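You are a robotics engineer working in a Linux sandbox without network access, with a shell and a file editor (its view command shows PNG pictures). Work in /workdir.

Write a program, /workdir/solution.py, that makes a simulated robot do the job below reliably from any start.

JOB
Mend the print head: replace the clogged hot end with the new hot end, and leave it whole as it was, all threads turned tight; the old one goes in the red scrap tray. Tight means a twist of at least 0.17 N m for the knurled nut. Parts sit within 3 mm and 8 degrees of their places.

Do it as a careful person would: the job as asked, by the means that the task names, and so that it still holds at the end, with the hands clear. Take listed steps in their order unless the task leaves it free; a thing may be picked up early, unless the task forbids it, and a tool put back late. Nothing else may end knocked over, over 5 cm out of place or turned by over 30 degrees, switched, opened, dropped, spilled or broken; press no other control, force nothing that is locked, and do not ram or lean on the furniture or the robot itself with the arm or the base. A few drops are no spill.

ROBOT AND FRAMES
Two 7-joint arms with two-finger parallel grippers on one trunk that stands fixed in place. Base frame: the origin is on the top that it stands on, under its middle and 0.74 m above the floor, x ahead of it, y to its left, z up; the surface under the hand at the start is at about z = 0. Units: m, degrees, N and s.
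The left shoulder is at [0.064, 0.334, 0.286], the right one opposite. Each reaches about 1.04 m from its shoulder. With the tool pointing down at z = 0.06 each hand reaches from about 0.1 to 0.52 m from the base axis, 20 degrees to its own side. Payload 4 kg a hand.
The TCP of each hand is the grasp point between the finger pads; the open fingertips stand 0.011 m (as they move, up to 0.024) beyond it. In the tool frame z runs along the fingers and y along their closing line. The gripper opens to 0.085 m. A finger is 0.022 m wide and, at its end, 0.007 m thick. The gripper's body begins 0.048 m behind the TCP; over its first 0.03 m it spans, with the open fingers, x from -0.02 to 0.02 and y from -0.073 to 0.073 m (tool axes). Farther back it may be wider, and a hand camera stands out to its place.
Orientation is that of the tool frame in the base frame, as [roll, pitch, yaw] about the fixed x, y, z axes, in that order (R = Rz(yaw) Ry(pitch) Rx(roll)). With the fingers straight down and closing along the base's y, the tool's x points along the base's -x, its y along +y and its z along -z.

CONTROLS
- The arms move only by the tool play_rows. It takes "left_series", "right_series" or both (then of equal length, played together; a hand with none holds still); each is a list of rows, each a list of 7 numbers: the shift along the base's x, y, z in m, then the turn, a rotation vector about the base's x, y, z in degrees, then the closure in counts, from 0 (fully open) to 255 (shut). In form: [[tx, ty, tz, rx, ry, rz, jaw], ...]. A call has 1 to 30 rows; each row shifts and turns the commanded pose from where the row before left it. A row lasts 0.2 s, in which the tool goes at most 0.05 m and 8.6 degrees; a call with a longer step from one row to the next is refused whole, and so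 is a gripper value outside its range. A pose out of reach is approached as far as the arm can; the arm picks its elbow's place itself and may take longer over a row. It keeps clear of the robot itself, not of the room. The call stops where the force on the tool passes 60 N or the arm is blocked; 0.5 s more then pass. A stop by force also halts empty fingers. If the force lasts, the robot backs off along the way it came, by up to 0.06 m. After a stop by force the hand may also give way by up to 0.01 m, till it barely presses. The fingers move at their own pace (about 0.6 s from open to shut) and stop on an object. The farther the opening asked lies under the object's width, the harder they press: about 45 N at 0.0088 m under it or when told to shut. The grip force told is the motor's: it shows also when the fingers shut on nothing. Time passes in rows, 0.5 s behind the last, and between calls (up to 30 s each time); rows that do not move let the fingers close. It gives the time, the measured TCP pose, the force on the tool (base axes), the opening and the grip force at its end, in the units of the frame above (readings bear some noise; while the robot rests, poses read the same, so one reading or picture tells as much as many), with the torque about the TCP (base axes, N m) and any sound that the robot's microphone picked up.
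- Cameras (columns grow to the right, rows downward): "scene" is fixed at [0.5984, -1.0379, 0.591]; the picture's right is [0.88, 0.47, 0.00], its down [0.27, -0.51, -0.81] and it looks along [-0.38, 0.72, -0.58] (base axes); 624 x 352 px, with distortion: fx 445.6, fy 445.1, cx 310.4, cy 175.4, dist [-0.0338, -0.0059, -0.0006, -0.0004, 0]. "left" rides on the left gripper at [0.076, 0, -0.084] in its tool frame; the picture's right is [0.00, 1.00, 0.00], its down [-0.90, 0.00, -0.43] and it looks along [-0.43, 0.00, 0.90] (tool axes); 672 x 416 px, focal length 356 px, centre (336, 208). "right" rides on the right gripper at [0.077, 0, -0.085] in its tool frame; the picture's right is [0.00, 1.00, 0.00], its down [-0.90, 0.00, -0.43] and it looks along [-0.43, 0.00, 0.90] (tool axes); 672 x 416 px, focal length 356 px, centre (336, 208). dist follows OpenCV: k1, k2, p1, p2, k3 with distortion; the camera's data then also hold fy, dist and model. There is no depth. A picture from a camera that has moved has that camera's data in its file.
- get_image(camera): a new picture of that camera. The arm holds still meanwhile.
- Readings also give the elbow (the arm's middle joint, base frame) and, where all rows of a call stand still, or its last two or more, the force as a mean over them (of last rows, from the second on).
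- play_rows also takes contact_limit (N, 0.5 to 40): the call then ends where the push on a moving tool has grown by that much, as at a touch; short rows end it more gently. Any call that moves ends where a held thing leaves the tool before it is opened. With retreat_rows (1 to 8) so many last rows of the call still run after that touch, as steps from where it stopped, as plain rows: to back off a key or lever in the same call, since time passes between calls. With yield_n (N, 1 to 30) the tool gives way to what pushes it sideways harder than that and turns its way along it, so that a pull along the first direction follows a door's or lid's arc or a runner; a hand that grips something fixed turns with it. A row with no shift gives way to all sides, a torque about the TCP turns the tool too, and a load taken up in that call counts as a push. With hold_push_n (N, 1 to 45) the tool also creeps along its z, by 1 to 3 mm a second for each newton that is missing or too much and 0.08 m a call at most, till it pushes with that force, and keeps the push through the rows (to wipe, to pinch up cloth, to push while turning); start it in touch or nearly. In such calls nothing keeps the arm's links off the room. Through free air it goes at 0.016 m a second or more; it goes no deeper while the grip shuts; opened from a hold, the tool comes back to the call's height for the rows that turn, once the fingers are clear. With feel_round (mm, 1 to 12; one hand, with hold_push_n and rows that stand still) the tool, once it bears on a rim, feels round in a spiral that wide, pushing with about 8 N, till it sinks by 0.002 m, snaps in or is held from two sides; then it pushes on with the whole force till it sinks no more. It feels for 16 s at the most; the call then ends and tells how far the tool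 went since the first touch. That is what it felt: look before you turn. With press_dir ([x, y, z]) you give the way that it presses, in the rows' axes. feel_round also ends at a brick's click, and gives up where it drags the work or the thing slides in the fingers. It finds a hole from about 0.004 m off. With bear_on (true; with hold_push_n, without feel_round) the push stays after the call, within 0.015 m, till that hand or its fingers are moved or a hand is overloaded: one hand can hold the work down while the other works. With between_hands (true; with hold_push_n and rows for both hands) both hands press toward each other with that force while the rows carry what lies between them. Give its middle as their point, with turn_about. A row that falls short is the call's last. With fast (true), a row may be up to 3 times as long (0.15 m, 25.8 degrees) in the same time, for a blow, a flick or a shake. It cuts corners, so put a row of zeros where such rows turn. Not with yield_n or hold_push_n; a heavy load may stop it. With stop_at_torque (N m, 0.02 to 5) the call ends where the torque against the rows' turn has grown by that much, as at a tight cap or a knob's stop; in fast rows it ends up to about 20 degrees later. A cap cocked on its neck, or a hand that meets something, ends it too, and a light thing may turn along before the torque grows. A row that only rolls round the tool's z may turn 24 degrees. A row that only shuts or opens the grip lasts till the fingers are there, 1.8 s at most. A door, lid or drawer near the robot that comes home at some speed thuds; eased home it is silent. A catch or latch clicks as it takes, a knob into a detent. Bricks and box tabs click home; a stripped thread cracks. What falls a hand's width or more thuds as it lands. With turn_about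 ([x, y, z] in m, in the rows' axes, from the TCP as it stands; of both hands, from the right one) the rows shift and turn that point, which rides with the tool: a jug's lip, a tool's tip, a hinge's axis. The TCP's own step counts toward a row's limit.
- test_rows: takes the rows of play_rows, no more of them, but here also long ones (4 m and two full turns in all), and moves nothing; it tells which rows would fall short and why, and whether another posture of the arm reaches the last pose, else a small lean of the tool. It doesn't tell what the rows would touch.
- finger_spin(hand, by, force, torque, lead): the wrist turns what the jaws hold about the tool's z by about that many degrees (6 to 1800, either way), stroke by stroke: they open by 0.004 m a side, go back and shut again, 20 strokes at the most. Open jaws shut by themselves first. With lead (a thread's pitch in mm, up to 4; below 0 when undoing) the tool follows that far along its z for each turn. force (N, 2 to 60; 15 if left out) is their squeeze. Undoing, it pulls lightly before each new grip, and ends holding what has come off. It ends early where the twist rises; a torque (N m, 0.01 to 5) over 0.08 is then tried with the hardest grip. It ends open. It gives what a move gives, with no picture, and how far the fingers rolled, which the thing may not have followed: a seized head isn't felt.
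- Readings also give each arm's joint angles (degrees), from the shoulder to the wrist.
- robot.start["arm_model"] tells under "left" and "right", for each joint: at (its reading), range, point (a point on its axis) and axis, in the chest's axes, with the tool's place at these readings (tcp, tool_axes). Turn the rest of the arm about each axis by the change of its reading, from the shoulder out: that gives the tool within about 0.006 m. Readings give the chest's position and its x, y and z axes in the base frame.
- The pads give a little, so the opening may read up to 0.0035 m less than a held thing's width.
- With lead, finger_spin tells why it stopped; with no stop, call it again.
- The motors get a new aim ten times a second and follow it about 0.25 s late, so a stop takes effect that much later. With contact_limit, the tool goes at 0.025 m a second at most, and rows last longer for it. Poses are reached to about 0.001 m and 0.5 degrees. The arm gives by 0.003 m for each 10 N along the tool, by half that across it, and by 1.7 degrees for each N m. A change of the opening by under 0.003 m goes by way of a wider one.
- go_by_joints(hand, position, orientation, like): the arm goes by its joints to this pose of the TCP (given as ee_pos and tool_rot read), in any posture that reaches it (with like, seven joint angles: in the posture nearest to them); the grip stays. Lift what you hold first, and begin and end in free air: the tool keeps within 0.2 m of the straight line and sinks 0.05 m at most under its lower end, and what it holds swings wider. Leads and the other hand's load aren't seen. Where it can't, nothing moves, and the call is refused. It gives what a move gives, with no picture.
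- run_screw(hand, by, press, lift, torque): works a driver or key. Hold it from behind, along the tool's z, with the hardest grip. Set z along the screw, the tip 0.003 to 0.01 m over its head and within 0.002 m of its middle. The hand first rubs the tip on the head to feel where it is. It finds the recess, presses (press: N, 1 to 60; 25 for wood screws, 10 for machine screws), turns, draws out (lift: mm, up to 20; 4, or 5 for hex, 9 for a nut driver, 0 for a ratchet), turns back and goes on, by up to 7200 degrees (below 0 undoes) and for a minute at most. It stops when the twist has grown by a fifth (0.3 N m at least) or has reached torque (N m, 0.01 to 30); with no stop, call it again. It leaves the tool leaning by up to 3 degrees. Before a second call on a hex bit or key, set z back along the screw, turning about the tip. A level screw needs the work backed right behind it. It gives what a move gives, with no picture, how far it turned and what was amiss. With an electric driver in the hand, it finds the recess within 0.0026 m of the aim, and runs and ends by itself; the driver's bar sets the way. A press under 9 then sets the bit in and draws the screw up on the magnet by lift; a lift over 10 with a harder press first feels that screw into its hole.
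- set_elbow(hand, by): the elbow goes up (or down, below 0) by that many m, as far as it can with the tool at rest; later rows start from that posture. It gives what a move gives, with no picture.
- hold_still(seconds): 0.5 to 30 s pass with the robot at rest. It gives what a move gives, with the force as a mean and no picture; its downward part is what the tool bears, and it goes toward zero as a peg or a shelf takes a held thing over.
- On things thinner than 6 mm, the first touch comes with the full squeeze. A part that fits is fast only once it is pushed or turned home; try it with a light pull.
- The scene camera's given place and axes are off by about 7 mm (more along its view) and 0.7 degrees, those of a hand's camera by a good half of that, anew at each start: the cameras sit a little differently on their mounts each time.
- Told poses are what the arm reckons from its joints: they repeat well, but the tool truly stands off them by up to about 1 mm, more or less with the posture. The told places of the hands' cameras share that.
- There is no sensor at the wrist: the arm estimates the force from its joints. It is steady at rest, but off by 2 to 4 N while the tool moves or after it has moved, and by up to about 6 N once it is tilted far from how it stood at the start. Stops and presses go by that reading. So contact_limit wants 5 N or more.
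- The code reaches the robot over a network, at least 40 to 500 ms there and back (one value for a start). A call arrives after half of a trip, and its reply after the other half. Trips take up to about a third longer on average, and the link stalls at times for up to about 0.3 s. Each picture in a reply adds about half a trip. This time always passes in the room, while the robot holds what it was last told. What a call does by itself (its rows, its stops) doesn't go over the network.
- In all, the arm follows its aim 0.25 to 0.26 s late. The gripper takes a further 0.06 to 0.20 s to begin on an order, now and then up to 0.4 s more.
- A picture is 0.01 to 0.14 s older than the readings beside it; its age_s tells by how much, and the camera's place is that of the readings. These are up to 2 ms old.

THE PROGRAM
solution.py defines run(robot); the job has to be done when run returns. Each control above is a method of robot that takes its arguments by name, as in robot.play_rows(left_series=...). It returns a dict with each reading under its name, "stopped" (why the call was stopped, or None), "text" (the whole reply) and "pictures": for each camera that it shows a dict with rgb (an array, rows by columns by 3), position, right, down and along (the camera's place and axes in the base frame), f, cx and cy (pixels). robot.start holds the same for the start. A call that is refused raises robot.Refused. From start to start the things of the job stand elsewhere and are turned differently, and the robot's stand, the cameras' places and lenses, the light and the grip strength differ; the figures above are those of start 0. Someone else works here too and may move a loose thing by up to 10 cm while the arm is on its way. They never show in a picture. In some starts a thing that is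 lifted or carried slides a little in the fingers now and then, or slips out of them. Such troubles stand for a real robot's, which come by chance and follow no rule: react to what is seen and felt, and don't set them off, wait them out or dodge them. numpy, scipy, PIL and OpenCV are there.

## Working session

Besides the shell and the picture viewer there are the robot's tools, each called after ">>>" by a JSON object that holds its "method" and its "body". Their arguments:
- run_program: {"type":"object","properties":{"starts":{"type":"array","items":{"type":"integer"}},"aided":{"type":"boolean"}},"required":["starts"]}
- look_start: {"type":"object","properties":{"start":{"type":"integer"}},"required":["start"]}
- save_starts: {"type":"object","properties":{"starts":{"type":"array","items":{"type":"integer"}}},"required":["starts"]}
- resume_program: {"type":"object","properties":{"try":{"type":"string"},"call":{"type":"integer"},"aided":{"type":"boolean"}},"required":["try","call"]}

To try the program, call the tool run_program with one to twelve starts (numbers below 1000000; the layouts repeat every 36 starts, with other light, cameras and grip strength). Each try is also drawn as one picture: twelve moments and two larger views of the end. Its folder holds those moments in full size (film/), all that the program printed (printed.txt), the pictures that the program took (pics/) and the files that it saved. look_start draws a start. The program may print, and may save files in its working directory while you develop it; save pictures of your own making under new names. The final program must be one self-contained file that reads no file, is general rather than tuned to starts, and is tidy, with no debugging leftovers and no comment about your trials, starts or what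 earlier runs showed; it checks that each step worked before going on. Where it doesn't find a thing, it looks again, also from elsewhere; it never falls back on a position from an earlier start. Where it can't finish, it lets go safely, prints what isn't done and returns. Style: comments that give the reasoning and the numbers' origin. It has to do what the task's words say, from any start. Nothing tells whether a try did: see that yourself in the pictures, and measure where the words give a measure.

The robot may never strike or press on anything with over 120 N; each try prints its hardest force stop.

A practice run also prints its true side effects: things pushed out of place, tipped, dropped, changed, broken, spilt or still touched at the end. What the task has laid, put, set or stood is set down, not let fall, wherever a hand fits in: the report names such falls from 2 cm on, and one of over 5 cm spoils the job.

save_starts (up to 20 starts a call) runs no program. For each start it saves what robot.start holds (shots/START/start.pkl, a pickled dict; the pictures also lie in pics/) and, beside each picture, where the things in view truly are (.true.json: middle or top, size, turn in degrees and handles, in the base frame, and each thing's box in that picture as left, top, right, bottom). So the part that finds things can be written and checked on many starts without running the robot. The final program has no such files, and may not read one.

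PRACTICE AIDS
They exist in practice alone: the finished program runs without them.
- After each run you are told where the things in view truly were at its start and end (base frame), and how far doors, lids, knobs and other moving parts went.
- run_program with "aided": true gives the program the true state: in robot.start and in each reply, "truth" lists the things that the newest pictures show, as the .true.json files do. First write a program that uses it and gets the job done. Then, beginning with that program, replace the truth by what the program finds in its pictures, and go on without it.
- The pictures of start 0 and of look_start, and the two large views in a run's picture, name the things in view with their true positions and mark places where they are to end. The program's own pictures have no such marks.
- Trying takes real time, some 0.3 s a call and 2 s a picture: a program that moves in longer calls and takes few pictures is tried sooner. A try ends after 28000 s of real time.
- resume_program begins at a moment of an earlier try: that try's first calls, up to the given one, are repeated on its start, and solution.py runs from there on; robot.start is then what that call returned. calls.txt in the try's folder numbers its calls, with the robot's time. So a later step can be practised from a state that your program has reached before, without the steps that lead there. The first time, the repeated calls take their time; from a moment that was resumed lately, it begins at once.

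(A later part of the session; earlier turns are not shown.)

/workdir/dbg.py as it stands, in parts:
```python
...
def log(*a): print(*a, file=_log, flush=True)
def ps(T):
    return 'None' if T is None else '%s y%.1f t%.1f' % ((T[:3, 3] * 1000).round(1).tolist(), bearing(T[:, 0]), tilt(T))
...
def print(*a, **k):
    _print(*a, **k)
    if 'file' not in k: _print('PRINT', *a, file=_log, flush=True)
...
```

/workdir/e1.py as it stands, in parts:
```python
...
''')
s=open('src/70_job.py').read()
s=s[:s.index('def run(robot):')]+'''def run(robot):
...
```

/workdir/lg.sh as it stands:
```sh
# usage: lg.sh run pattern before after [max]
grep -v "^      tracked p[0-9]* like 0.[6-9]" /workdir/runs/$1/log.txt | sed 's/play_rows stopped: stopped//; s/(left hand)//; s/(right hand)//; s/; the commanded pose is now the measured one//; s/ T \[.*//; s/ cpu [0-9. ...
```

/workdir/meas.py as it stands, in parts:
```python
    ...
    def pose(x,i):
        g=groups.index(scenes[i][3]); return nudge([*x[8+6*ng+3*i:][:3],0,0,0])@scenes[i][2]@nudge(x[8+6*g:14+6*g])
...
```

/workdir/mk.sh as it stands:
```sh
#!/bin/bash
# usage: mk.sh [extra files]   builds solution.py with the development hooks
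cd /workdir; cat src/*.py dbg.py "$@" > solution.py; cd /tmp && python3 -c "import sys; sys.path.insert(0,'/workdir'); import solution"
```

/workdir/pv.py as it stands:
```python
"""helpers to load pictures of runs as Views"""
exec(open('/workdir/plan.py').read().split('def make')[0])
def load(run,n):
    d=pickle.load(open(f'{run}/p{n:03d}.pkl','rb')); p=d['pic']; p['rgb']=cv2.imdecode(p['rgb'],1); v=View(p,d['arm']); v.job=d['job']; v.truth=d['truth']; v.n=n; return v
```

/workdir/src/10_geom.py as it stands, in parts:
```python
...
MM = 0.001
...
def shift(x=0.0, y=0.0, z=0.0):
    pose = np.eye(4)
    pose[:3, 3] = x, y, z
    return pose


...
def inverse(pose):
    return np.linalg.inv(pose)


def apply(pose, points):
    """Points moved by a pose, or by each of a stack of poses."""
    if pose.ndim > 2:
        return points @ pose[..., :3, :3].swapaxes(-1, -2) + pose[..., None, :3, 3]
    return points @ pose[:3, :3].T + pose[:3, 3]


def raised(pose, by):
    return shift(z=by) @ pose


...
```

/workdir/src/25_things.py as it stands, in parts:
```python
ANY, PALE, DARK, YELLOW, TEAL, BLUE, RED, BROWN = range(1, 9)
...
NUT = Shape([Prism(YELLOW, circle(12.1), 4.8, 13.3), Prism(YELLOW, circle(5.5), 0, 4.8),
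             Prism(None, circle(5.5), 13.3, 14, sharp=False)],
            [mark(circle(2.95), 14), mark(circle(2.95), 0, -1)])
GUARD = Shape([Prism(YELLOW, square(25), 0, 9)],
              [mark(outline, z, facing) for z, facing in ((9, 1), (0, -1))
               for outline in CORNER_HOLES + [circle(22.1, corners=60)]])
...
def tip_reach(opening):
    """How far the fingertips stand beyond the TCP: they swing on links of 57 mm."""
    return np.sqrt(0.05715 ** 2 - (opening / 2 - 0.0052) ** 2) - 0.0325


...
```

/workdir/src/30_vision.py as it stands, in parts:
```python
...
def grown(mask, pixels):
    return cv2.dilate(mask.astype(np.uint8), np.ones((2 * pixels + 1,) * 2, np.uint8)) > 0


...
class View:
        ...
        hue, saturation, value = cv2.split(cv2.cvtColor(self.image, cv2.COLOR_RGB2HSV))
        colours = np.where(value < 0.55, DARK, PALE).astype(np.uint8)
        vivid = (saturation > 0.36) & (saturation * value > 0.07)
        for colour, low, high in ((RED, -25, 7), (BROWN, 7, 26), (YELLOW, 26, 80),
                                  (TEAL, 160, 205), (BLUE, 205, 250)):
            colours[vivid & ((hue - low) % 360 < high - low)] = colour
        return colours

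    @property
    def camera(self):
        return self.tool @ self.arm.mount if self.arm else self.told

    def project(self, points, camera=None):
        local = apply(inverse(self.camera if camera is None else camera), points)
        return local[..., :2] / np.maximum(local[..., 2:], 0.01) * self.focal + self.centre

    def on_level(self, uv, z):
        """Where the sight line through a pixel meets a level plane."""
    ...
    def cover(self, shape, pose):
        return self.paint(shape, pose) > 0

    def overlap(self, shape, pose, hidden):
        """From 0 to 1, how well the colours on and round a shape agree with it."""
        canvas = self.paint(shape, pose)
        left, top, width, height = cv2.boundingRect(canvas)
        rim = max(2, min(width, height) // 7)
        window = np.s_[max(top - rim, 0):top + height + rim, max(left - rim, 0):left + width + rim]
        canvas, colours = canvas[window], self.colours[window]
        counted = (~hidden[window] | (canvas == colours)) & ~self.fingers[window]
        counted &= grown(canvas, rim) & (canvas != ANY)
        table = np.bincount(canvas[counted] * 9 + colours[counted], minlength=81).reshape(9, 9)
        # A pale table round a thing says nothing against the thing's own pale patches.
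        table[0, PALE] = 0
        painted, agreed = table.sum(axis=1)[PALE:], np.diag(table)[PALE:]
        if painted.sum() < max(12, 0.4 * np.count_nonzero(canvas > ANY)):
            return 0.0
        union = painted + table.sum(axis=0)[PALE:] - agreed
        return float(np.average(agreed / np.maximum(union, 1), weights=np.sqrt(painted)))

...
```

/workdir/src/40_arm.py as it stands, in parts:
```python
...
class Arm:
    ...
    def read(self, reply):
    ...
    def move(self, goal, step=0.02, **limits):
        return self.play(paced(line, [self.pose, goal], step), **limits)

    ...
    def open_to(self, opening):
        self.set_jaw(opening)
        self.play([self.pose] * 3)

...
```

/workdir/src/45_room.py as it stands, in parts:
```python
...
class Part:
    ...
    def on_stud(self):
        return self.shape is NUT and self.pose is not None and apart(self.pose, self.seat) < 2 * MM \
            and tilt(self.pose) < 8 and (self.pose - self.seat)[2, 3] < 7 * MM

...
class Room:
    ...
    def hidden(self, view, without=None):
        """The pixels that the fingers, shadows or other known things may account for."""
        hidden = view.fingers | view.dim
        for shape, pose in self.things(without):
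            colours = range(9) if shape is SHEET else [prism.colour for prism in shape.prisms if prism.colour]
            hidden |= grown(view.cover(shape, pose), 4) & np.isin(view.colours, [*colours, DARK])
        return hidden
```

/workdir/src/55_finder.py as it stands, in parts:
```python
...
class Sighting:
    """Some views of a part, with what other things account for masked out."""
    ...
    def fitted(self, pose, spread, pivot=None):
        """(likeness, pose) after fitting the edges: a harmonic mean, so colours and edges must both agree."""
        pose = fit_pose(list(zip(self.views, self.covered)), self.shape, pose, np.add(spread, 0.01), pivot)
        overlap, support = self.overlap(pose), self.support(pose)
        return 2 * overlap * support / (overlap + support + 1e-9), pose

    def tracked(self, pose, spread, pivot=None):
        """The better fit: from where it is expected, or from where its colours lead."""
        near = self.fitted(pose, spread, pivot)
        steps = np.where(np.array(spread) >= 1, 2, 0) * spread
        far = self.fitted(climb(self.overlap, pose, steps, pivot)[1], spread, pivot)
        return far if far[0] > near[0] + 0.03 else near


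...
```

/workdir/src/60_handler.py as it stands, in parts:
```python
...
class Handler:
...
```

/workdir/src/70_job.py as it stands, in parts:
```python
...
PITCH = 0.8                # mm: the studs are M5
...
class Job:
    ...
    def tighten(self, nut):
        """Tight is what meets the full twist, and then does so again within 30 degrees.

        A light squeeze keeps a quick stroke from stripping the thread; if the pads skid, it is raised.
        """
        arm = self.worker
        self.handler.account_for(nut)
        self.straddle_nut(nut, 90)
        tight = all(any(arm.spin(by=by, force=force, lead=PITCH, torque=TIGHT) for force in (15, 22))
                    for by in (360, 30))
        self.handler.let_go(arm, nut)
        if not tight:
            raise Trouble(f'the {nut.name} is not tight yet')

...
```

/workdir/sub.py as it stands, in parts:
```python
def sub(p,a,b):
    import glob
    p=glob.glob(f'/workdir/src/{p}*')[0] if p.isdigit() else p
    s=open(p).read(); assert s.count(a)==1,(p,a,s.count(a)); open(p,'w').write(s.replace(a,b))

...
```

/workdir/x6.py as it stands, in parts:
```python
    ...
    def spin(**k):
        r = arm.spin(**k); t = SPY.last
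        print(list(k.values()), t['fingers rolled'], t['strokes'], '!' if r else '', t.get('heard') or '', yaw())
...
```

```bash
cd /workdir && rm -rf src_bak4 && cp -r src src_bak4 && cat sub.py && cat > e3.py <<'E'
from sub import sub
sub('src/30_vision.py', """    @property
    def camera(self):""", """    def brass(self):
        \"\"\"The yellow that is a nut's, with a hue of 42 degrees, rather than the guard's, with 48.\"\"\"
        yellow = self.colours == YELLOW
        # The grille's dark depths are brassy too, so the bright pixels round about decide.
        weighted = self.image * (yellow * self.image.max(axis=2) ** 2)[..., None]
        brass = yellow & (cv2.cvtColor(cv2.GaussianBlur(weighted, (0, 0), 2.5), cv2.COLOR_RGB2HSV)[..., 0] < 45)
        return grown(~grown(~brass, 3), 3)

    @property
    def camera(self):""")
sub('src/30_vision.py', "counted = (~hidden[window] | (canvas == colours)) & ~self.fingers[window]",
    "counted = (~hidden[window] | (canvas == colours) & (shape is not NUT)) & ~self.fingers[window]")
sub('src/45_room.py', """            hidden |= grown(view.cover(shape, pose), 4) & np.isin(view.colours, [*colours, DARK])
""", """            its = grown(view.cover(shape, pose), 4) & np.isin(view.colours, [*colours, DARK])
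            hidden |= its & ~view.brass() if shape is GUARD and without in self.nuts else its
""")
sub('src/70_job.py', """        tight = all(any(arm.spin(by=by, force=force, lead=PITCH, torque=TIGHT) for force in (15, 22))
                    for by in (360, 30))""", """        tight = all(any(arm.spin(by=by, force=force, lead=PITCH, torque=torque)
                        for force, torque in ((15, TIGHT), (22, TIGHT), (22, SNUG))) for by in (360, 30))""")
E
python3 e3.py && ./mk.sh && cat > o9.py <<'E'
"""replays nut checks"""
exec(open('pv.py').read())
import glob,re
for r in sorted(glob.glob('runs/026_start*')):
    L=open(r+'/log.txt').read(); s=''
    for n,like,which in re.findall(r'tracked p(\d+) like (\S+) .*\n    check (\w+) nut',L):
        v=load(r,int(n)); p=v.job.room.nuts[which=='second']
        if p.on_stud(): s+=' %s>%.2f'%(like,Sighting(v.job.room,p,[v]).tracked(p.pose,[.3,.3,2,0,0,0])[0])
    fs=sorted(glob.glob(r+'/p???.pkl')); s+=' | holds'
    vs=[]
    for f in fs[7:13]+fs[-14:]:
        v=load(r,int(f[-7:-4])); a=v.arm
        if a.part and a.part.shape is NUT:
            S=Sighting(v.job.room,a.part,[v]); s+=' %.2f'%max(S.fitted(raised(v.tool@a.gripped,b*MM),[.3,.2,2,0,2,0],v.tool@shift(z=tip_reach(a.opening)-.005))[0] for b in range(-12,7,2))
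        if v.job.done==18: vs.append(v)
    room=vs[0].job.room; s+=' | inspect '+' '.join('%.2f'%Sighting(room,p,vs).fitted(p.pose,[1,1,1,2,2,2])[0] for p in room.nuts+[room.guard])
    p=room.nuts[0]; s+=' phantom %.2f'%Sighting(room,p,vs).fitted(room.head@shift(.01,-.01,.082),[1,1,1,2,2,2])[0]
    print(r[14:],s)
E
python3 o9.py
```

```text
def sub(p,a,b):
    import glob
    p=glob.glob(f'/workdir/src/{p}*')[0] if p.isdigit() else p
    s=open(p).read(); assert s.count(a)==1,(p,a,s.count(a)); open(p,'w').write(s.replace(a,b))

def between(n,a,b,new):
    import glob
    p=glob.glob(f'/workdir/src/{n}*')[0]; s=open(p).read(); assert s.count(a)==1,(p,a); i=s.index(a); j=s.index(b,i) if b else len(s); open(p,'w').write(s[:i]+new+s[j:])
111  0.84>0.81 0.85>0.84 | holds 0.72 0.70 0.70 0.72 0.73 0.69 0.70 0.72 | inspect 0.78 0.85 0.75 phantom 0.00
38  0.87>0.84 0.88>0.87 | holds 0.74 0.74 0.75 0.74 0.73 0.69 0.75 0.74 | inspect 0.81 0.85 0.77 phantom 0.00
39  0.86>0.83 0.89>0.87 | holds 0.73 0.71 0.73 0.80 0.72 0.69 0.73 0.72 | inspect 0.86 0.84 0.79 phantom 0.00
44  0.88>0.85 0.90>0.89 | holds 0.79 0.78 0.77 0.74 0.78 0.76 0.79 0.80 | inspect 0.81 0.86 0.79 phantom 0.00
48  0.85>0.82 0.90>0.90 | holds 0.71 0.77 0.75 0.71 0.81 0.70 0.75 0.66 | inspect 0.84 0.86 0.77 phantom 0.00
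52  0.72>0.69 0.89>0.89 | holds 0.73 0.73 0.67 0.70 0.73 0.77 0.75 0.75 | inspect 0.79 0.86 0.78 phantom 0.00
64  0.89>0.87 0.88>0.87 | holds 0.76 0.74 0.71 0.73 0.77 0.74 0.77 0.41 | inspect 0.85 0.88 0.78 phantom 0.00
68  0.86>0.83 0.90>0.89 | holds 0.77 0.76 0.75 0.73 0.78 0.78 0.73 0.76 | inspect 0.79 0.83 0.76 phantom 0.00
69  0.85>0.82 0.86>0.85 | holds 0.69 0.74 0.67 0.74 0.72 0.75 0.70 0.00 | inspect 0.75 0.79 0.67 phantom 0.00
75  0.85>0.82 0.84>0.83 | holds 0.74 0.71 0.78 0.66 0.70 0.75 0.76 0.71 | inspect 0.75 0.82 0.72 phantom 0.00
84  0.84>0.81 0.87>0.87 | holds 0.73 0.77 0.74 0.75 0.70 0.69 0.75 0.39 | inspect 0.83 0.85 0.77 phantom 0.00
88  0.85>0.82 0.85>0.84 | holds 0.68 0.67 0.75 0.72 0.74 0.76 0.71 0.69 | inspect 0.78 0.84 0.77 phantom 0.00
```

```bash
cd /workdir && cat > e4.py <<'E'
from sub import sub
sub('30', "    def brass(self):", "    @functools.cached_property\n    def brass(self):")
sub('10', "import contextlib\n", "import contextlib\nimport functools\n")
sub('30', "counted = (~hidden[window] | (canvas == colours) & (shape is not NUT)) & ~self.fingers[window]",
    "in_front = (canvas == colours) & (self.brass[window] if shape is NUT else True)\n        counted = (~hidden[window] | in_front) & ~self.fingers[window]")
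sub('45', "view.brass()", "view.brass")
E
python3 e4.py && ./mk.sh && python3 o9.py | awk '{print}' | cut -c1-140 && cat > xnut.py <<'E'
# development only: drops each nut once over the head, and stops when both are laid aside
_rng = np.random.default_rng(int(time.time() * 1000) % 100000 + os.getpid()); _lift0 = Handler.lift; _DROPS = {}
def _lift(s, arm, part, hold):
    _lift0(s, arm, part, hold)
    if part.shape is NUT and JOB.done not in _DROPS:
        _DROPS[JOB.done] = 1
        xy = apply(JOB.room.head, np.r_[_rng.uniform(-.02, .02, 2), 0])[:2]
        arm.move(shift(*(xy - arm.pose[:2, 3]), _rng.uniform(.003, .012)) @ arm.pose, 0.01)
        log('DROP', part.name, ps(inverse(JOB.room.head) @ arm.pose @ arm.hold))
        arm.open_to(arm.opening + 0.008); arm.move(raised(arm.pose, .03)); arm.open_to(0)
_lift.__name__ = 'lift'; Handler.lift = _lift
_steps1 = Job.steps; Job.steps = lambda s: _steps1(s)[:5]
E
./mk.sh xnut.py
```

```text
111  0.84>0.81 0.85>0.84 | holds 0.72 0.70 0.70 0.72 0.73 0.69 0.70 0.72 | inspect 0.78 0.85 0.75 phantom 0.00
38  0.87>0.84 0.88>0.87 | holds 0.74 0.74 0.75 0.74 0.73 0.69 0.75 0.75 | inspect 0.81 0.85 0.77 phantom 0.00
39  0.86>0.83 0.89>0.87 | holds 0.73 0.71 0.73 0.80 0.72 0.69 0.73 0.72 | inspect 0.86 0.84 0.79 phantom 0.00
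44  0.88>0.85 0.90>0.89 | holds 0.79 0.78 0.77 0.74 0.78 0.76 0.79 0.80 | inspect 0.81 0.86 0.79 phantom 0.00
48  0.85>0.82 0.90>0.90 | holds 0.71 0.77 0.75 0.71 0.81 0.70 0.75 0.66 | inspect 0.84 0.86 0.77 phantom 0.00
52  0.72>0.69 0.89>0.89 | holds 0.73 0.73 0.67 0.70 0.73 0.77 0.75 0.75 | inspect 0.79 0.86 0.78 phantom 0.00
64  0.89>0.87 0.88>0.87 | holds 0.76 0.74 0.71 0.73 0.77 0.74 0.77 0.75 | inspect 0.85 0.88 0.78 phantom 0.00
68  0.86>0.83 0.90>0.89 | holds 0.77 0.76 0.75 0.73 0.78 0.78 0.73 0.76 | inspect 0.79 0.83 0.76 phantom 0.00
69  0.85>0.82 0.86>0.85 | holds 0.69 0.74 0.67 0.74 0.72 0.75 0.70 0.77 | inspect 0.75 0.79 0.67 phantom 0.00
75  0.85>0.82 0.84>0.83 | holds 0.74 0.71 0.78 0.66 0.70 0.75 0.76 0.71 | inspect 0.75 0.82 0.72 phantom 0.00
84  0.84>0.81 0.87>0.87 | holds 0.73 0.77 0.74 0.75 0.70 0.69 0.75 0.39 | inspect 0.83 0.85 0.77 phantom 0.00
88  0.85>0.82 0.85>0.84 | holds 0.68 0.67 0.75 0.72 0.74 0.76 0.71 0.69 | inspect 0.78 0.84 0.77 phantom 0.00
```

>>> {"method": "run_program", "body": {"starts": [0,1,4,12,17,22], "aided": true}}

```text
start 0: the program ran to its end; ended at 779 s after 255 calls; force stops 0; side effects: none; picture: runs/029_start0/film.png
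truly, at the start (base frame, m): hot end middle [0.211, -0.404, 0.008], turned -124.0 degrees; hot end clamp middle [0.262, -0.279, 0.047], turned -45.0 degrees; head fan middle [0.262, -0.279, 0.065], turned -45.0 degrees; fan guard middle [0.262, -0.279, 0.077], turned -45.0 degrees; knurled nut middle [0.29, -0.279, 0.089], turned -45.0 degrees; knurled nut middle [0.233, -0.279, 0.089], turned -45.0 degrees; clogged hot end middle [0.256, -0.284, 0.044], turned -45.0 degrees; red scrap tray top [0.495, -0.512, 0.004], turned -45.0 degrees; print head leaflet middle [0.479, -0.128, 0.133], turned -38.0 degrees; scrap tray middle [0.495, -0.512, 0.011], turned -45.0 degrees
truly, at the end (base frame, m): hot end middle [0.211, -0.404, 0.008], turned -124.0 degrees; hot end clamp middle [0.262, -0.279, 0.047], turned -45.0 degrees; head fan middle [0.262, -0.279, 0.066], turned -45.0 degrees; fan guard middle [0.261, -0.279, 0.078], turned -45.0 degrees; knurled nut middle [0.209, -0.118, 0.007], turned 145.0 degrees; knurled nut middle [0.263, -0.172, 0.007], turned -12.0 degrees; clogged hot end middle [0.256, -0.284, 0.044], turned -45.0 degrees; red scrap tray top [0.495, -0.512, 0.004], turned -45.0 degrees; print head leaflet middle [0.479, -0.128, 0.133], turned -38.0 degrees
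Trouble: the first nut slipped out of the left hand.
Trouble: the second nut slipped out of the left hand.
The print head is mended and the clogged hot end is in the scrap tray.

start 1: the program ran to its end; ended at 1426 s after 545 calls; force stops 0; side effects: none; picture: runs/029_start1/film.png
truly, at the start (base frame, m): hot end middle [0.336, -0.237, 0.008], turned -99.0 degrees; hot end clamp middle [0.262, -0.279, 0.047], turned -45.0 degrees; head fan middle [0.262, -0.279, 0.065], turned -45.0 degrees; fan guard middle [0.262, -0.279, 0.077], turned -45.0 degrees; knurled nut middle [0.29, -0.279, 0.089], turned -45.0 degrees; knurled nut middle [0.233, -0.279, 0.089], turned -45.0 degrees; clogged hot end middle [0.256, -0.284, 0.044], turned -45.0 degrees; red scrap tray top [0.495, -0.512, 0.004], turned -45.0 degrees; print head leaflet middle [0.544, -0.167, 0.133], turned -34.0 degrees; scrap tray middle [0.495, -0.512, 0.011], turned -45.0 degrees
truly, at the end (base frame, m): 
Trouble: the first nut slipped out of the left hand.
Trouble: the first nut lay where no hand could take it.
Trouble: the first nut lay where no hand could take it.
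Trouble: the first nut lay where no hand could take it.
Trouble: the first nut lay where no hand could take it.
Trouble: the first nut lay where no hand could take it.
Trouble: the first nut lay where no hand could take it.
Trouble: the first nut lay where no hand could take it.
Trouble: the first nut lay where no hand could take it.
Trouble: the first nut lay where no hand could take it.
Trouble: the first nut lay where no hand could take it.
Trouble: the first nut lay where no hand could take it.
Given up: a step failed twelve times. Not done: take off the first nut; take off the second nut.

start 4: the program ran to its end; ended at 711 s after 241 calls; force stops 0; side effects: none; picture: runs/029_start4/film.png
truly, at the start (base frame, m): hot end middle [0.175, -0.33, 0.008], turned -102.0 degrees; hot end clamp middle [0.191, -0.208, 0.047], turned -45.0 degrees; head fan middle [0.191, -0.208, 0.065], turned -45.0 degrees; fan guard middle [0.191, -0.208, 0.077], turned -45.0 degrees; knurled nut middle [0.219, -0.208, 0.089], turned -45.0 degrees; knurled nut middle [0.163, -0.208, 0.089], turned -45.0 degrees; clogged hot end middle [0.185, -0.214, 0.044], turned -45.0 degrees; red scrap tray top [0.424, -0.441, 0.004], turned -45.0 degrees; scrap tray middle [0.424, -0.441, 0.011], turned -45.0 degrees; print head leaflet middle [0.472, -0.109, 0.133], turned -35.0 degrees
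truly, at the end (base frame, m): hot end middle [0.175, -0.33, 0.008], turned -102.0 degrees; hot end clamp middle [0.191, -0.208, 0.047], turned -45.0 degrees; head fan middle [0.191, -0.208, 0.066], turned -45.0 degrees; fan guard middle [0.19, -0.208, 0.078], turned -45.0 degrees; knurled nut middle [0.354, -0.244, 0.007], turned 24.0 degrees; knurled nut middle [0.173, -0.082, 0.007], turned -24.0 degrees; clogged hot end middle [0.185, -0.214, 0.044], turned -45.0 degrees; red scrap tray top [0.424, -0.441, 0.004], turned -45.0 degrees; print head leaflet middle [0.472, -0.109, 0.133], turned -35.0 degrees; scrap tray middle [0.424, -0.441, 0.011], turned -45.0 degrees
Trouble: the first nut slipped out of the left hand.
Trouble: the second nut slipped out of the left hand.
The print head is mended and the clogged hot end is in the scrap tray.

start 12: the program ran to its end; ended at 809 s after 254 calls; force stops 0; side effects: none; picture: runs/029_start12/film.png
truly, at the start (base frame, m): hot end middle [0.258, -0.053, 0.008], turned -19.0 degrees; hot end clamp middle [0.188, -0.082, 0.047], turned -90.0 degrees; head fan middle [0.188, -0.082, 0.065], turned -90.0 degrees; fan guard middle [0.188, -0.082, 0.077], turned -90.0 degrees; knurled nut middle [0.208, -0.102, 0.089], turned -90.0 degrees; knurled nut middle [0.168, -0.062, 0.089], turned -90.0 degrees; clogged hot end middle [0.18, -0.082, 0.044], turned -90.0 degrees; red scrap tray top [0.08, -0.183, 0.004], turned -116.0 degrees; print head leaflet middle [0.482, -0.01, 0.133], turned -83.0 degrees
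truly, at the end (base frame, m): hot end middle [0.258, -0.053, 0.008], turned -19.0 degrees; hot end clamp middle [0.188, -0.082, 0.047], turned -90.0 degrees; head fan middle [0.188, -0.082, 0.066], turned -90.0 degrees; fan guard middle [0.188, -0.081, 0.078], turned -90.0 degrees; knurled nut middle [0.275, -0.189, 0.007], turned -54.0 degrees; knurled nut middle [0.296, -0.118, 0.007], turned -18.0 degrees; clogged hot end middle [0.18, -0.082, 0.044], turned -90.0 degrees; red scrap tray top [0.08, -0.183, 0.004], turned -116.0 degrees; print head leaflet middle [0.482, -0.01, 0.133], turned -83.0 degrees
Trouble: the first nut slipped out of the left hand.
Trouble: the second nut slipped out of the left hand.
The print head is mended and the clogged hot end is in the scrap tray.

start 17: the program ran to its end; ended at 1355 s after 676 calls; force stops 0; side effects: none; picture: runs/029_start17/film.png
truly, at the start (base frame, m): hot end middle [0.234, -0.439, 0.008], turned -69.0 degrees; hot end clamp middle [0.262, -0.279, 0.047], turned -45.0 degrees; head fan middle [0.262, -0.279, 0.065], turned -45.0 degrees; fan guard middle [0.262, -0.279, 0.077], turned -45.0 degrees; knurled nut middle [0.29, -0.279, 0.089], turned -45.0 degrees; knurled nut middle [0.233, -0.279, 0.089], turned -45.0 degrees; clogged hot end middle [0.256, -0.284, 0.044], turned -45.0 degrees; red scrap tray top [0.417, -0.551, 0.004], turned 134.0 degrees; print head leaflet middle [0.489, -0.15, 0.133], turned -43.0 degrees; scrap tray middle [0.417, -0.551, 0.011], turned 134.0 degrees
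truly, at the end (base frame, m): hot end middle [0.234, -0.439, 0.008], turned -69.0 degrees; hot end clamp middle [0.262, -0.279, 0.047], turned -45.0 degrees; head fan middle [0.262, -0.278, 0.066], turned -45.0 degrees; fan guard middle [0.263, -0.279, 0.078], turned -45.0 degrees; knurled nut middle [0.397, -0.212, 0.008], turned -153.0 degrees; knurled nut middle [0.19, -0.098, 0.007], turned 146.0 degrees; clogged hot end middle [0.256, -0.285, 0.044], turned -45.0 degrees; red scrap tray top [0.417, -0.551, 0.004], turned 134.0 degrees; print head leaflet middle [0.489, -0.15, 0.133], turned -43.0 degrees
Trouble: the first nut slipped out of the left hand.
Trouble: the first nut came to stand on something.
Trouble: the second nut slipped out of the left hand.
Trouble: the second nut lay where no hand could take it.
Trouble: the second nut is out of reach.
Trouble: the second nut is out of reach.
Trouble: the second nut is not where it was.
Trouble: the second nut is out of reach.
Trouble: the second nut is out of reach.
Trouble: the second nut is out of reach.
Trouble: the second nut lay where no hand could take it.
Trouble: the second nut is out of reach.
Trouble: the second nut is out of reach.
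Trouble: the second nut is out of reach.
Given up: a step failed twelve times. Not done: take off the second nut.

start 22: the program ran to its end; ended at 2006 s after 700 calls; force stops 0; side effects: none; picture: runs/029_start22/film.png
truly, at the start (base frame, m): hot end middle [0.268, -0.169, 0.008], turned -171.0 degrees; hot end clamp middle [0.262, -0.279, 0.047], turned -45.0 degrees; head fan middle [0.262, -0.279, 0.065], turned -45.0 degrees; fan guard middle [0.262, -0.279, 0.077], turned -45.0 degrees; knurled nut middle [0.29, -0.279, 0.089], turned -45.0 degrees; knurled nut middle [0.233, -0.279, 0.089], turned -45.0 degrees; clogged hot end middle [0.256, -0.284, 0.044], turned -45.0 degrees; red scrap tray top [0.495, -0.512, 0.004], turned -45.0 degrees; print head leaflet middle [0.415, -0.05, 0.133], turned -51.0 degrees; scrap tray middle [0.495, -0.512, 0.011], turned -45.0 degrees
truly, at the end (base frame, m): hot end middle [0.268, -0.169, 0.008], turned -171.0 degrees; hot end clamp middle [0.262, -0.279, 0.047], turned -45.0 degrees; head fan middle [0.262, -0.279, 0.066], turned -45.0 degrees; fan guard middle [0.261, -0.279, 0.078], turned -45.0 degrees; knurled nut middle [0.299, -0.347, 0.009], turned 93.0 degrees; knurled nut middle [0.208, -0.117, 0.007], turned -10.0 degrees; clogged hot end middle [0.256, -0.284, 0.044], turned -45.0 degrees; red scrap tray top [0.495, -0.512, 0.004], turned -45.0 degrees; print head leaflet middle [0.415, -0.05, 0.133], turned -51.0 degrees
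Trouble: the first nut slipped out of the left hand.
Trouble: the second nut slipped out of the left hand.
Trouble: the second nut lay where no hand could take it.
Trouble: the second nut lay where no hand could take it.
Trouble: the second nut lay where no hand could take it.
Trouble: the second nut lay where no hand could take it.
Trouble: the second nut lay where no hand could take it.
Trouble: the second nut lay where no hand could take it.
Trouble: the second nut lay where no hand could take it.
Trouble: the second nut lay where no hand could take it.
Trouble: the second nut lay where no hand could take it.
Trouble: the second nut lay where no hand could take it.
Trouble: the second nut lay where no hand could take it.
Given up: a step failed twelve times. Not done: take off the second nut.
```

```bash
cd /workdir; for s in 0 4 12; do grep -h "DROP\|examine" runs/029_start$s/log.txt | cut -c1-120; done; for s in 1 17 22; do echo "== $s"; grep "DROP\|examine\|DRAG\|lower short\|grip.*nut.* to \|hold.*nut" runs/029_start$s/log.txt | sed 's/^ *//; s/ cpu.*//' | cut -c1-130 | head -$([ $s = 1 ] && echo 14 || echo 38); done
```

```text
DROP first nut [17.3, -9.3, 123.6] y49.9 t1.0
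    examine p14 first nut False 0.00 [302, -277, 12]  TRUE [290, -279, 89] y-45.0 t0 cpu 2.3
    examine p20 first nut True 0.84 [268, -296, 88] y176 t2 TRUE [268, -295, 89] y-16.0 t0 cpu 4.0
DROP second nut [9.3, 14.5, 126.4] y54.9 t0.8
    examine p33 second nut True 0.82 [279, -273, 90] y21 t25 TRUE [280, -272, 91] y140.0 t28 cpu 4.1
DROP first nut [-6.0, -13.3, 119.0] y54.4 t0.6
    examine p17 first nut True 0.87 [177, -213, 88] y131 t0 TRUE [177, -213, 89] y-13.0 t0 cpu 3.5
DROP second nut [12.6, -8.3, 124.6] y70.8 t0.8
    examine p30 second nut True 0.82 [194, -221, 88] y175 t4 TRUE [194, -222, 89] y7.0 t0 cpu 4.0
DROP first nut [-12.6, 10.9, 118.6] y125.5 t0.3
    examine p14 first nut False 0.18 [207, -59, 7]  TRUE [199, -70, 89] y-34.0 t0 cpu 2.5
    examine p20 first nut True 0.84 [199, -70, 89] y134 t3 TRUE [199, -70, 89] y-34.0 t0 cpu 4.2
DROP second nut [19.2, 5.7, 118.1] y118.3 t0.6
    examine p33 second nut True 0.57 [207, -100, 93] y85 t0 TRUE [194, -101, 89] y-62.0 t0 cpu 4.2
== 1
DROP first nut [-8.4, -16.7, 116.3] y49.9 t0.5
examine p14 first nut True 0.82 [137, -358, 7] y59 t180 TRUE [138, -357, 7] y-131.0 t180
DRAG first nut [137.4, -357.5, 14.0] y58.9 t180.0 [ 0.052 -0.03 ]
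lower short 10.8 off [ 0.2 -0.4]
examine p22 first nut True 0.80 [140, -358, 7] y-21 t180 TRUE [141, -357, 7] y-130.0 t180
DRAG first nut [140.6, -357.7, 14.0] y-20.6 t180.0 [ 0.058 -0.016]
lower short 10.9 off [1.2 0.1]
examine p30 first nut True 0.80 [142, -359, 7] y-88 t180 unseen
DRAG first nut [142.2, -358.2, 14.0] y-88.4 t180.0 [ 0.052 -0.03 ]
lower short 10.4 off [ 0.7 -0.5]
examine p38 first nut True 0.80 [142, -359, 7] y-20 t180 unseen
DRAG first nut [142.8, -358.1, 14.0] y-20.0 t180.0 [ 0.052 -0.03 ]
lower short 10.0 off [ 0.8 -0.6]
examine p46 first nut True 0.78 [142, -358, 7] y-21 t180 TRUE [143, -358, 7] y-130.0 t180
== 17
DROP first nut [-2.1, 15.1, 120.7] y49.9 t0.7
examine p17 first nut True 0.63 [268, -265, 90] y-143 t20 TRUE [270, -266, 91] y-5.0 t37
grip first nut left [-74.82   0.67   0.11   8.15   6.15  50.06] to [117.8, -170.6, 0.0] y90.0 t0.0
hold first nut [-4.4, -1.0, 22.3] lean -20.4 roll -0.0 like 0.63
hold first nut [-4.4, -1.0, 22.3] lean -20.4 roll -0.0 like 0.42
lower short 7.1 off [ 0.5 -0.5]
lower short 7.2 off [-0.2 -0.4]
examine p27 first nut True 0.90 [436, -322, 7] y148 t0 TRUE [435, -322, 7] y-5.0 t0
grip first nut right [ -7.44   0.38   0.03   9.96   0.93 -84.68] to [207.8, -98.6, 0.0] y-30.0 t0.0
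hold first nut [2.13, -0.02, 27.78] lean 9.8 roll 0.0 like 0.78
hold first nut [2.13, -0.03, 27.7] lean 9.8 roll 0.0 like 0.78
lower short 0.4 off [0. 1.]
DROP second nut [-3.2, 11.9, 123.8] y55.2 t1.0
examine p40 second nut True 0.65 [268, -268, 92] y139 t179 TRUE [268, -268, 89] y135.0 t0
DRAG second nut [268.2, -267.7, 98.7] y138.6 t179.1 [0.052 0.03 ]
lower short 2.9 off [ 0.2 -0.5]
examine p48 second nut True 0.51 [393, -213, 7] y-55 t115 TRUE [398, -210, 9] y-153.0 t36
DRAG second nut [395.2, -215.9, 9.7] y-51.7 t115.2 [-0.03  -0.052]
examine p58 second nut True 0.65 [395, -210, 11] y-80 t144 TRUE [398, -210, 9] y-153.0 t36
DRAG second nut [391.7, -210.8, 16.7] y-80.3 t143.5 [-0.03  -0.052]
examine p66 second nut False 0.49 [393, -214, 12]  TRUE [398, -210, 9] y-153.0 t36
examine p69 second nut False 0.04 [217, -305, 12]  TRUE [398, -210, 9] y-153.0 t36
examine p72 second nut True 0.51 [393, -212, 8] y-44 t102 TRUE [398, -210, 9] y-153.0 t36
examine p82 second nut True 0.58 [397, -210, 7] y2 t180 TRUE [398, -210, 9] y-153.0 t36
DRAG second nut [396.1, -209.5, 14.0] y1.8 t180.0 [-0.03  -0.052]
examine p90 second nut True 0.67 [397, -209, 7] y-125 t0 TRUE [398, -210, 9] y-153.0 t36
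DRAG second nut [394.5, -210.2, -0.0] y-125.0 t0.0 [-0.058 -0.016]
examine p98 second nut True 0.70 [397, -210, 7] y-126 t0 TRUE [398, -210, 9] y-153.0 t36
DRAG second nut [394.3, -210.1, -0.0] y-125.9 t0.0 [-0.058 -0.016]
examine p106 second nut True 0.55 [394, -212, 6] y-56 t75 TRUE [398, -210, 9] y-153.0 t36
DRAG second nut [385.0, -217.3, 4.1] y-53.2 t75.5 [-0.058 -0.016]
lower short 7.3 off [ 0.4 -1.3]
examine p114 second nut True 0.62 [397, -212, 7] y-17 t180 TRUE [397, -212, 8] y-153.0 t6
DRAG second nut [397.1, -212.0, 14.0] y-16.6 t180.0 [-0.058 -0.016]
examine p122 second nut True 0.64 [397, -211, 7] y-33 t180 TRUE [397, -212, 8] y-153.0 t6
DRAG second nut [397.1, -212.1, 14.0] y-33.4 t180.0 [-0.058 -0.016]
examine p130 second nut True 0.85 [398, -212, 7] y142 t0 TRUE [397, -212, 8] y-153.0 t6
DRAG second nut [397.4, -212.2, -0.0] y142.0 t0.0 [-0.058 -0.016]
== 22
DROP first nut [-5.2, -17.7, 122.8] y49.9 t0.4
examine p17 first nut True 0.82 [245, -288, 88] y166 t0 TRUE [245, -288, 89] y-24.0 t0
grip first nut left [-73.33   0.64   0.11   0.     0.    59.55] to [207.5, -116.5, 0.0] y30.0 t0.0
hold first nut [-0.07, -0.04, 25.92] lean -0.2 roll 0.0 like 0.74
hold first nut [-0.1, -0.02, 25.85] lean -0.0 roll -0.0 like 0.76
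lower short 0.2 off [-0.5 -0.1]
DROP second nut [-14.0, -14.4, 118.2] y54.9 t0.2
examine p30 second nut True 0.75 [275, -281, 89] y10 t179 TRUE [276, -281, 89] y-150.0 t180
DRAG second nut [275.6, -281.2, 95.6] y10.0 t178.8 [ 0.042 -0.042]
lower short 7.5 off [ 0.3 -0.4]
examine p41 second nut True 0.63 [320, -347, 37] y-68 t177 TRUE [320, -347, 31] y75.0 t0
DRAG second nut [319.9, -347.9, 43.7] y-67.8 t176.5 [-0.042 -0.042]
lower short 1.6 off [-0.4 -0.1]
examine p49 second nut True 0.59 [303, -354, 15] y-43 t137 TRUE [304, -350, 10] y82.0 t43
DRAG second nut [300.4, -356.7, 20.4] y-40.5 t137.2 [-0.03  -0.052]
lower short 2.3 off [-0.4 -0.7]
examine p58 second nut True 0.54 [301, -353, 15] y-38 t144 TRUE [302, -351, 9] y84.0 t37
DRAG second nut [299.1, -356.6, 20.4] y-39.1 t144.0 [-0.03  -0.052]
lower short 1.5 off [-0.3 -0.5]
examine p67 second nut True 0.55 [300, -352, 15] y-36 t146 TRUE [301, -349, 9] y88.0 t37
DRAG second nut [298.5, -355.7, 20.4] y-27.2 t145.8 [-0.03  -0.052]
lower short 2.0 off [ 0.5 -0.2]
examine p75 second nut True 0.61 [299, -351, 14] y-32 t141 TRUE [300, -349, 9] y90.0 t37
DRAG second nut [296.9, -355.2, 19.5] y-34.0 t141.3 [-0.03  -0.052]
lower short 2.9 off [0.7 0.2]
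examine p83 second nut True 0.59 [299, -351, 14] y-33 t144 TRUE [300, -348, 9] y89.0 t33
DRAG second nut [297.2, -354.4, 20.0] y-33.0 t143.5 [-0.03  -0.052]
lower short 2.7 off [-0.   0.2]
examine p91 second nut True 0.62 [299, -351, 14] y-30 t145 TRUE [300, -348, 9] y90.0 t32
DRAG second nut [297.4, -354.1, 19.5] y-31.0 t144.6 [-0.03  -0.052]
lower short 3.5 off [0.7 0.2]
examine p99 second nut True 0.60 [299, -351, 14] y-32 t145 TRUE [300, -348, 9] y91.0 t32
DRAG second nut [296.9, -353.8, 19.9] y-32.7 t145.0 [-0.03  -0.052]
lower short 2.7 off [ 0.6 -0.2]
examine p107 second nut True 0.60 [299, -350, 14] y-31 t145 TRUE [300, -347, 9] y91.0 t32
DRAG second nut [296.6, -353.6, 19.8] y-31.8 t145.2 [-0.03  -0.052]
lower short 3.2 off [0.6 0.5]
examine p115 second nut True 0.61 [299, -350, 14] y-27 t147 TRUE [299, -347, 9] y93.0 t31
```

```bash
cd /workdir && cat sh.py | head -20; python3 sh.py 400 3 029_17:46:f 029_17:47:f 029_17:48:f 029_22:47:f 029_22:48:f 029_22:49:f 029_1:12:f 029_1:13:f 029_1:14:f
```

```text
"""sh.py size cols run:n[:part index][:f] ... draws the part as believed at the NEXT picture (or now with :0)"""
exec(open('pv.py').read())
ims=[]
for a in sys.argv[3:]:
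    w=a.split(':'); r='runs/'+w[0].replace('_','_start'); v=load(r,int(w[1])); arm=v.arm
    if len(w)>2 and w[2].isdigit(): p=v.job.room.parts[int(w[2])]; T=p.pose if p.pose is not None else p.last_seen
    elif arm.part: p=arm.part; T=arm.pose@arm.hold
    else: p=SimpleNamespace(shape=CARRIAGE); T=v.job.room.head
    S=int(sys.argv[1]); im=cv2.resize(bgr(v),None,fx=S/416,fy=S/416,interpolation=cv2.INTER_AREA) if 'f' in w else draw(v,[(p.shape,T)],crop=S); cv2.putText(im,a,(3,12),0,.4,(255,0,255)); ims.append(im)
sheet(ims,'m1',int(sys.argv[2]))
```

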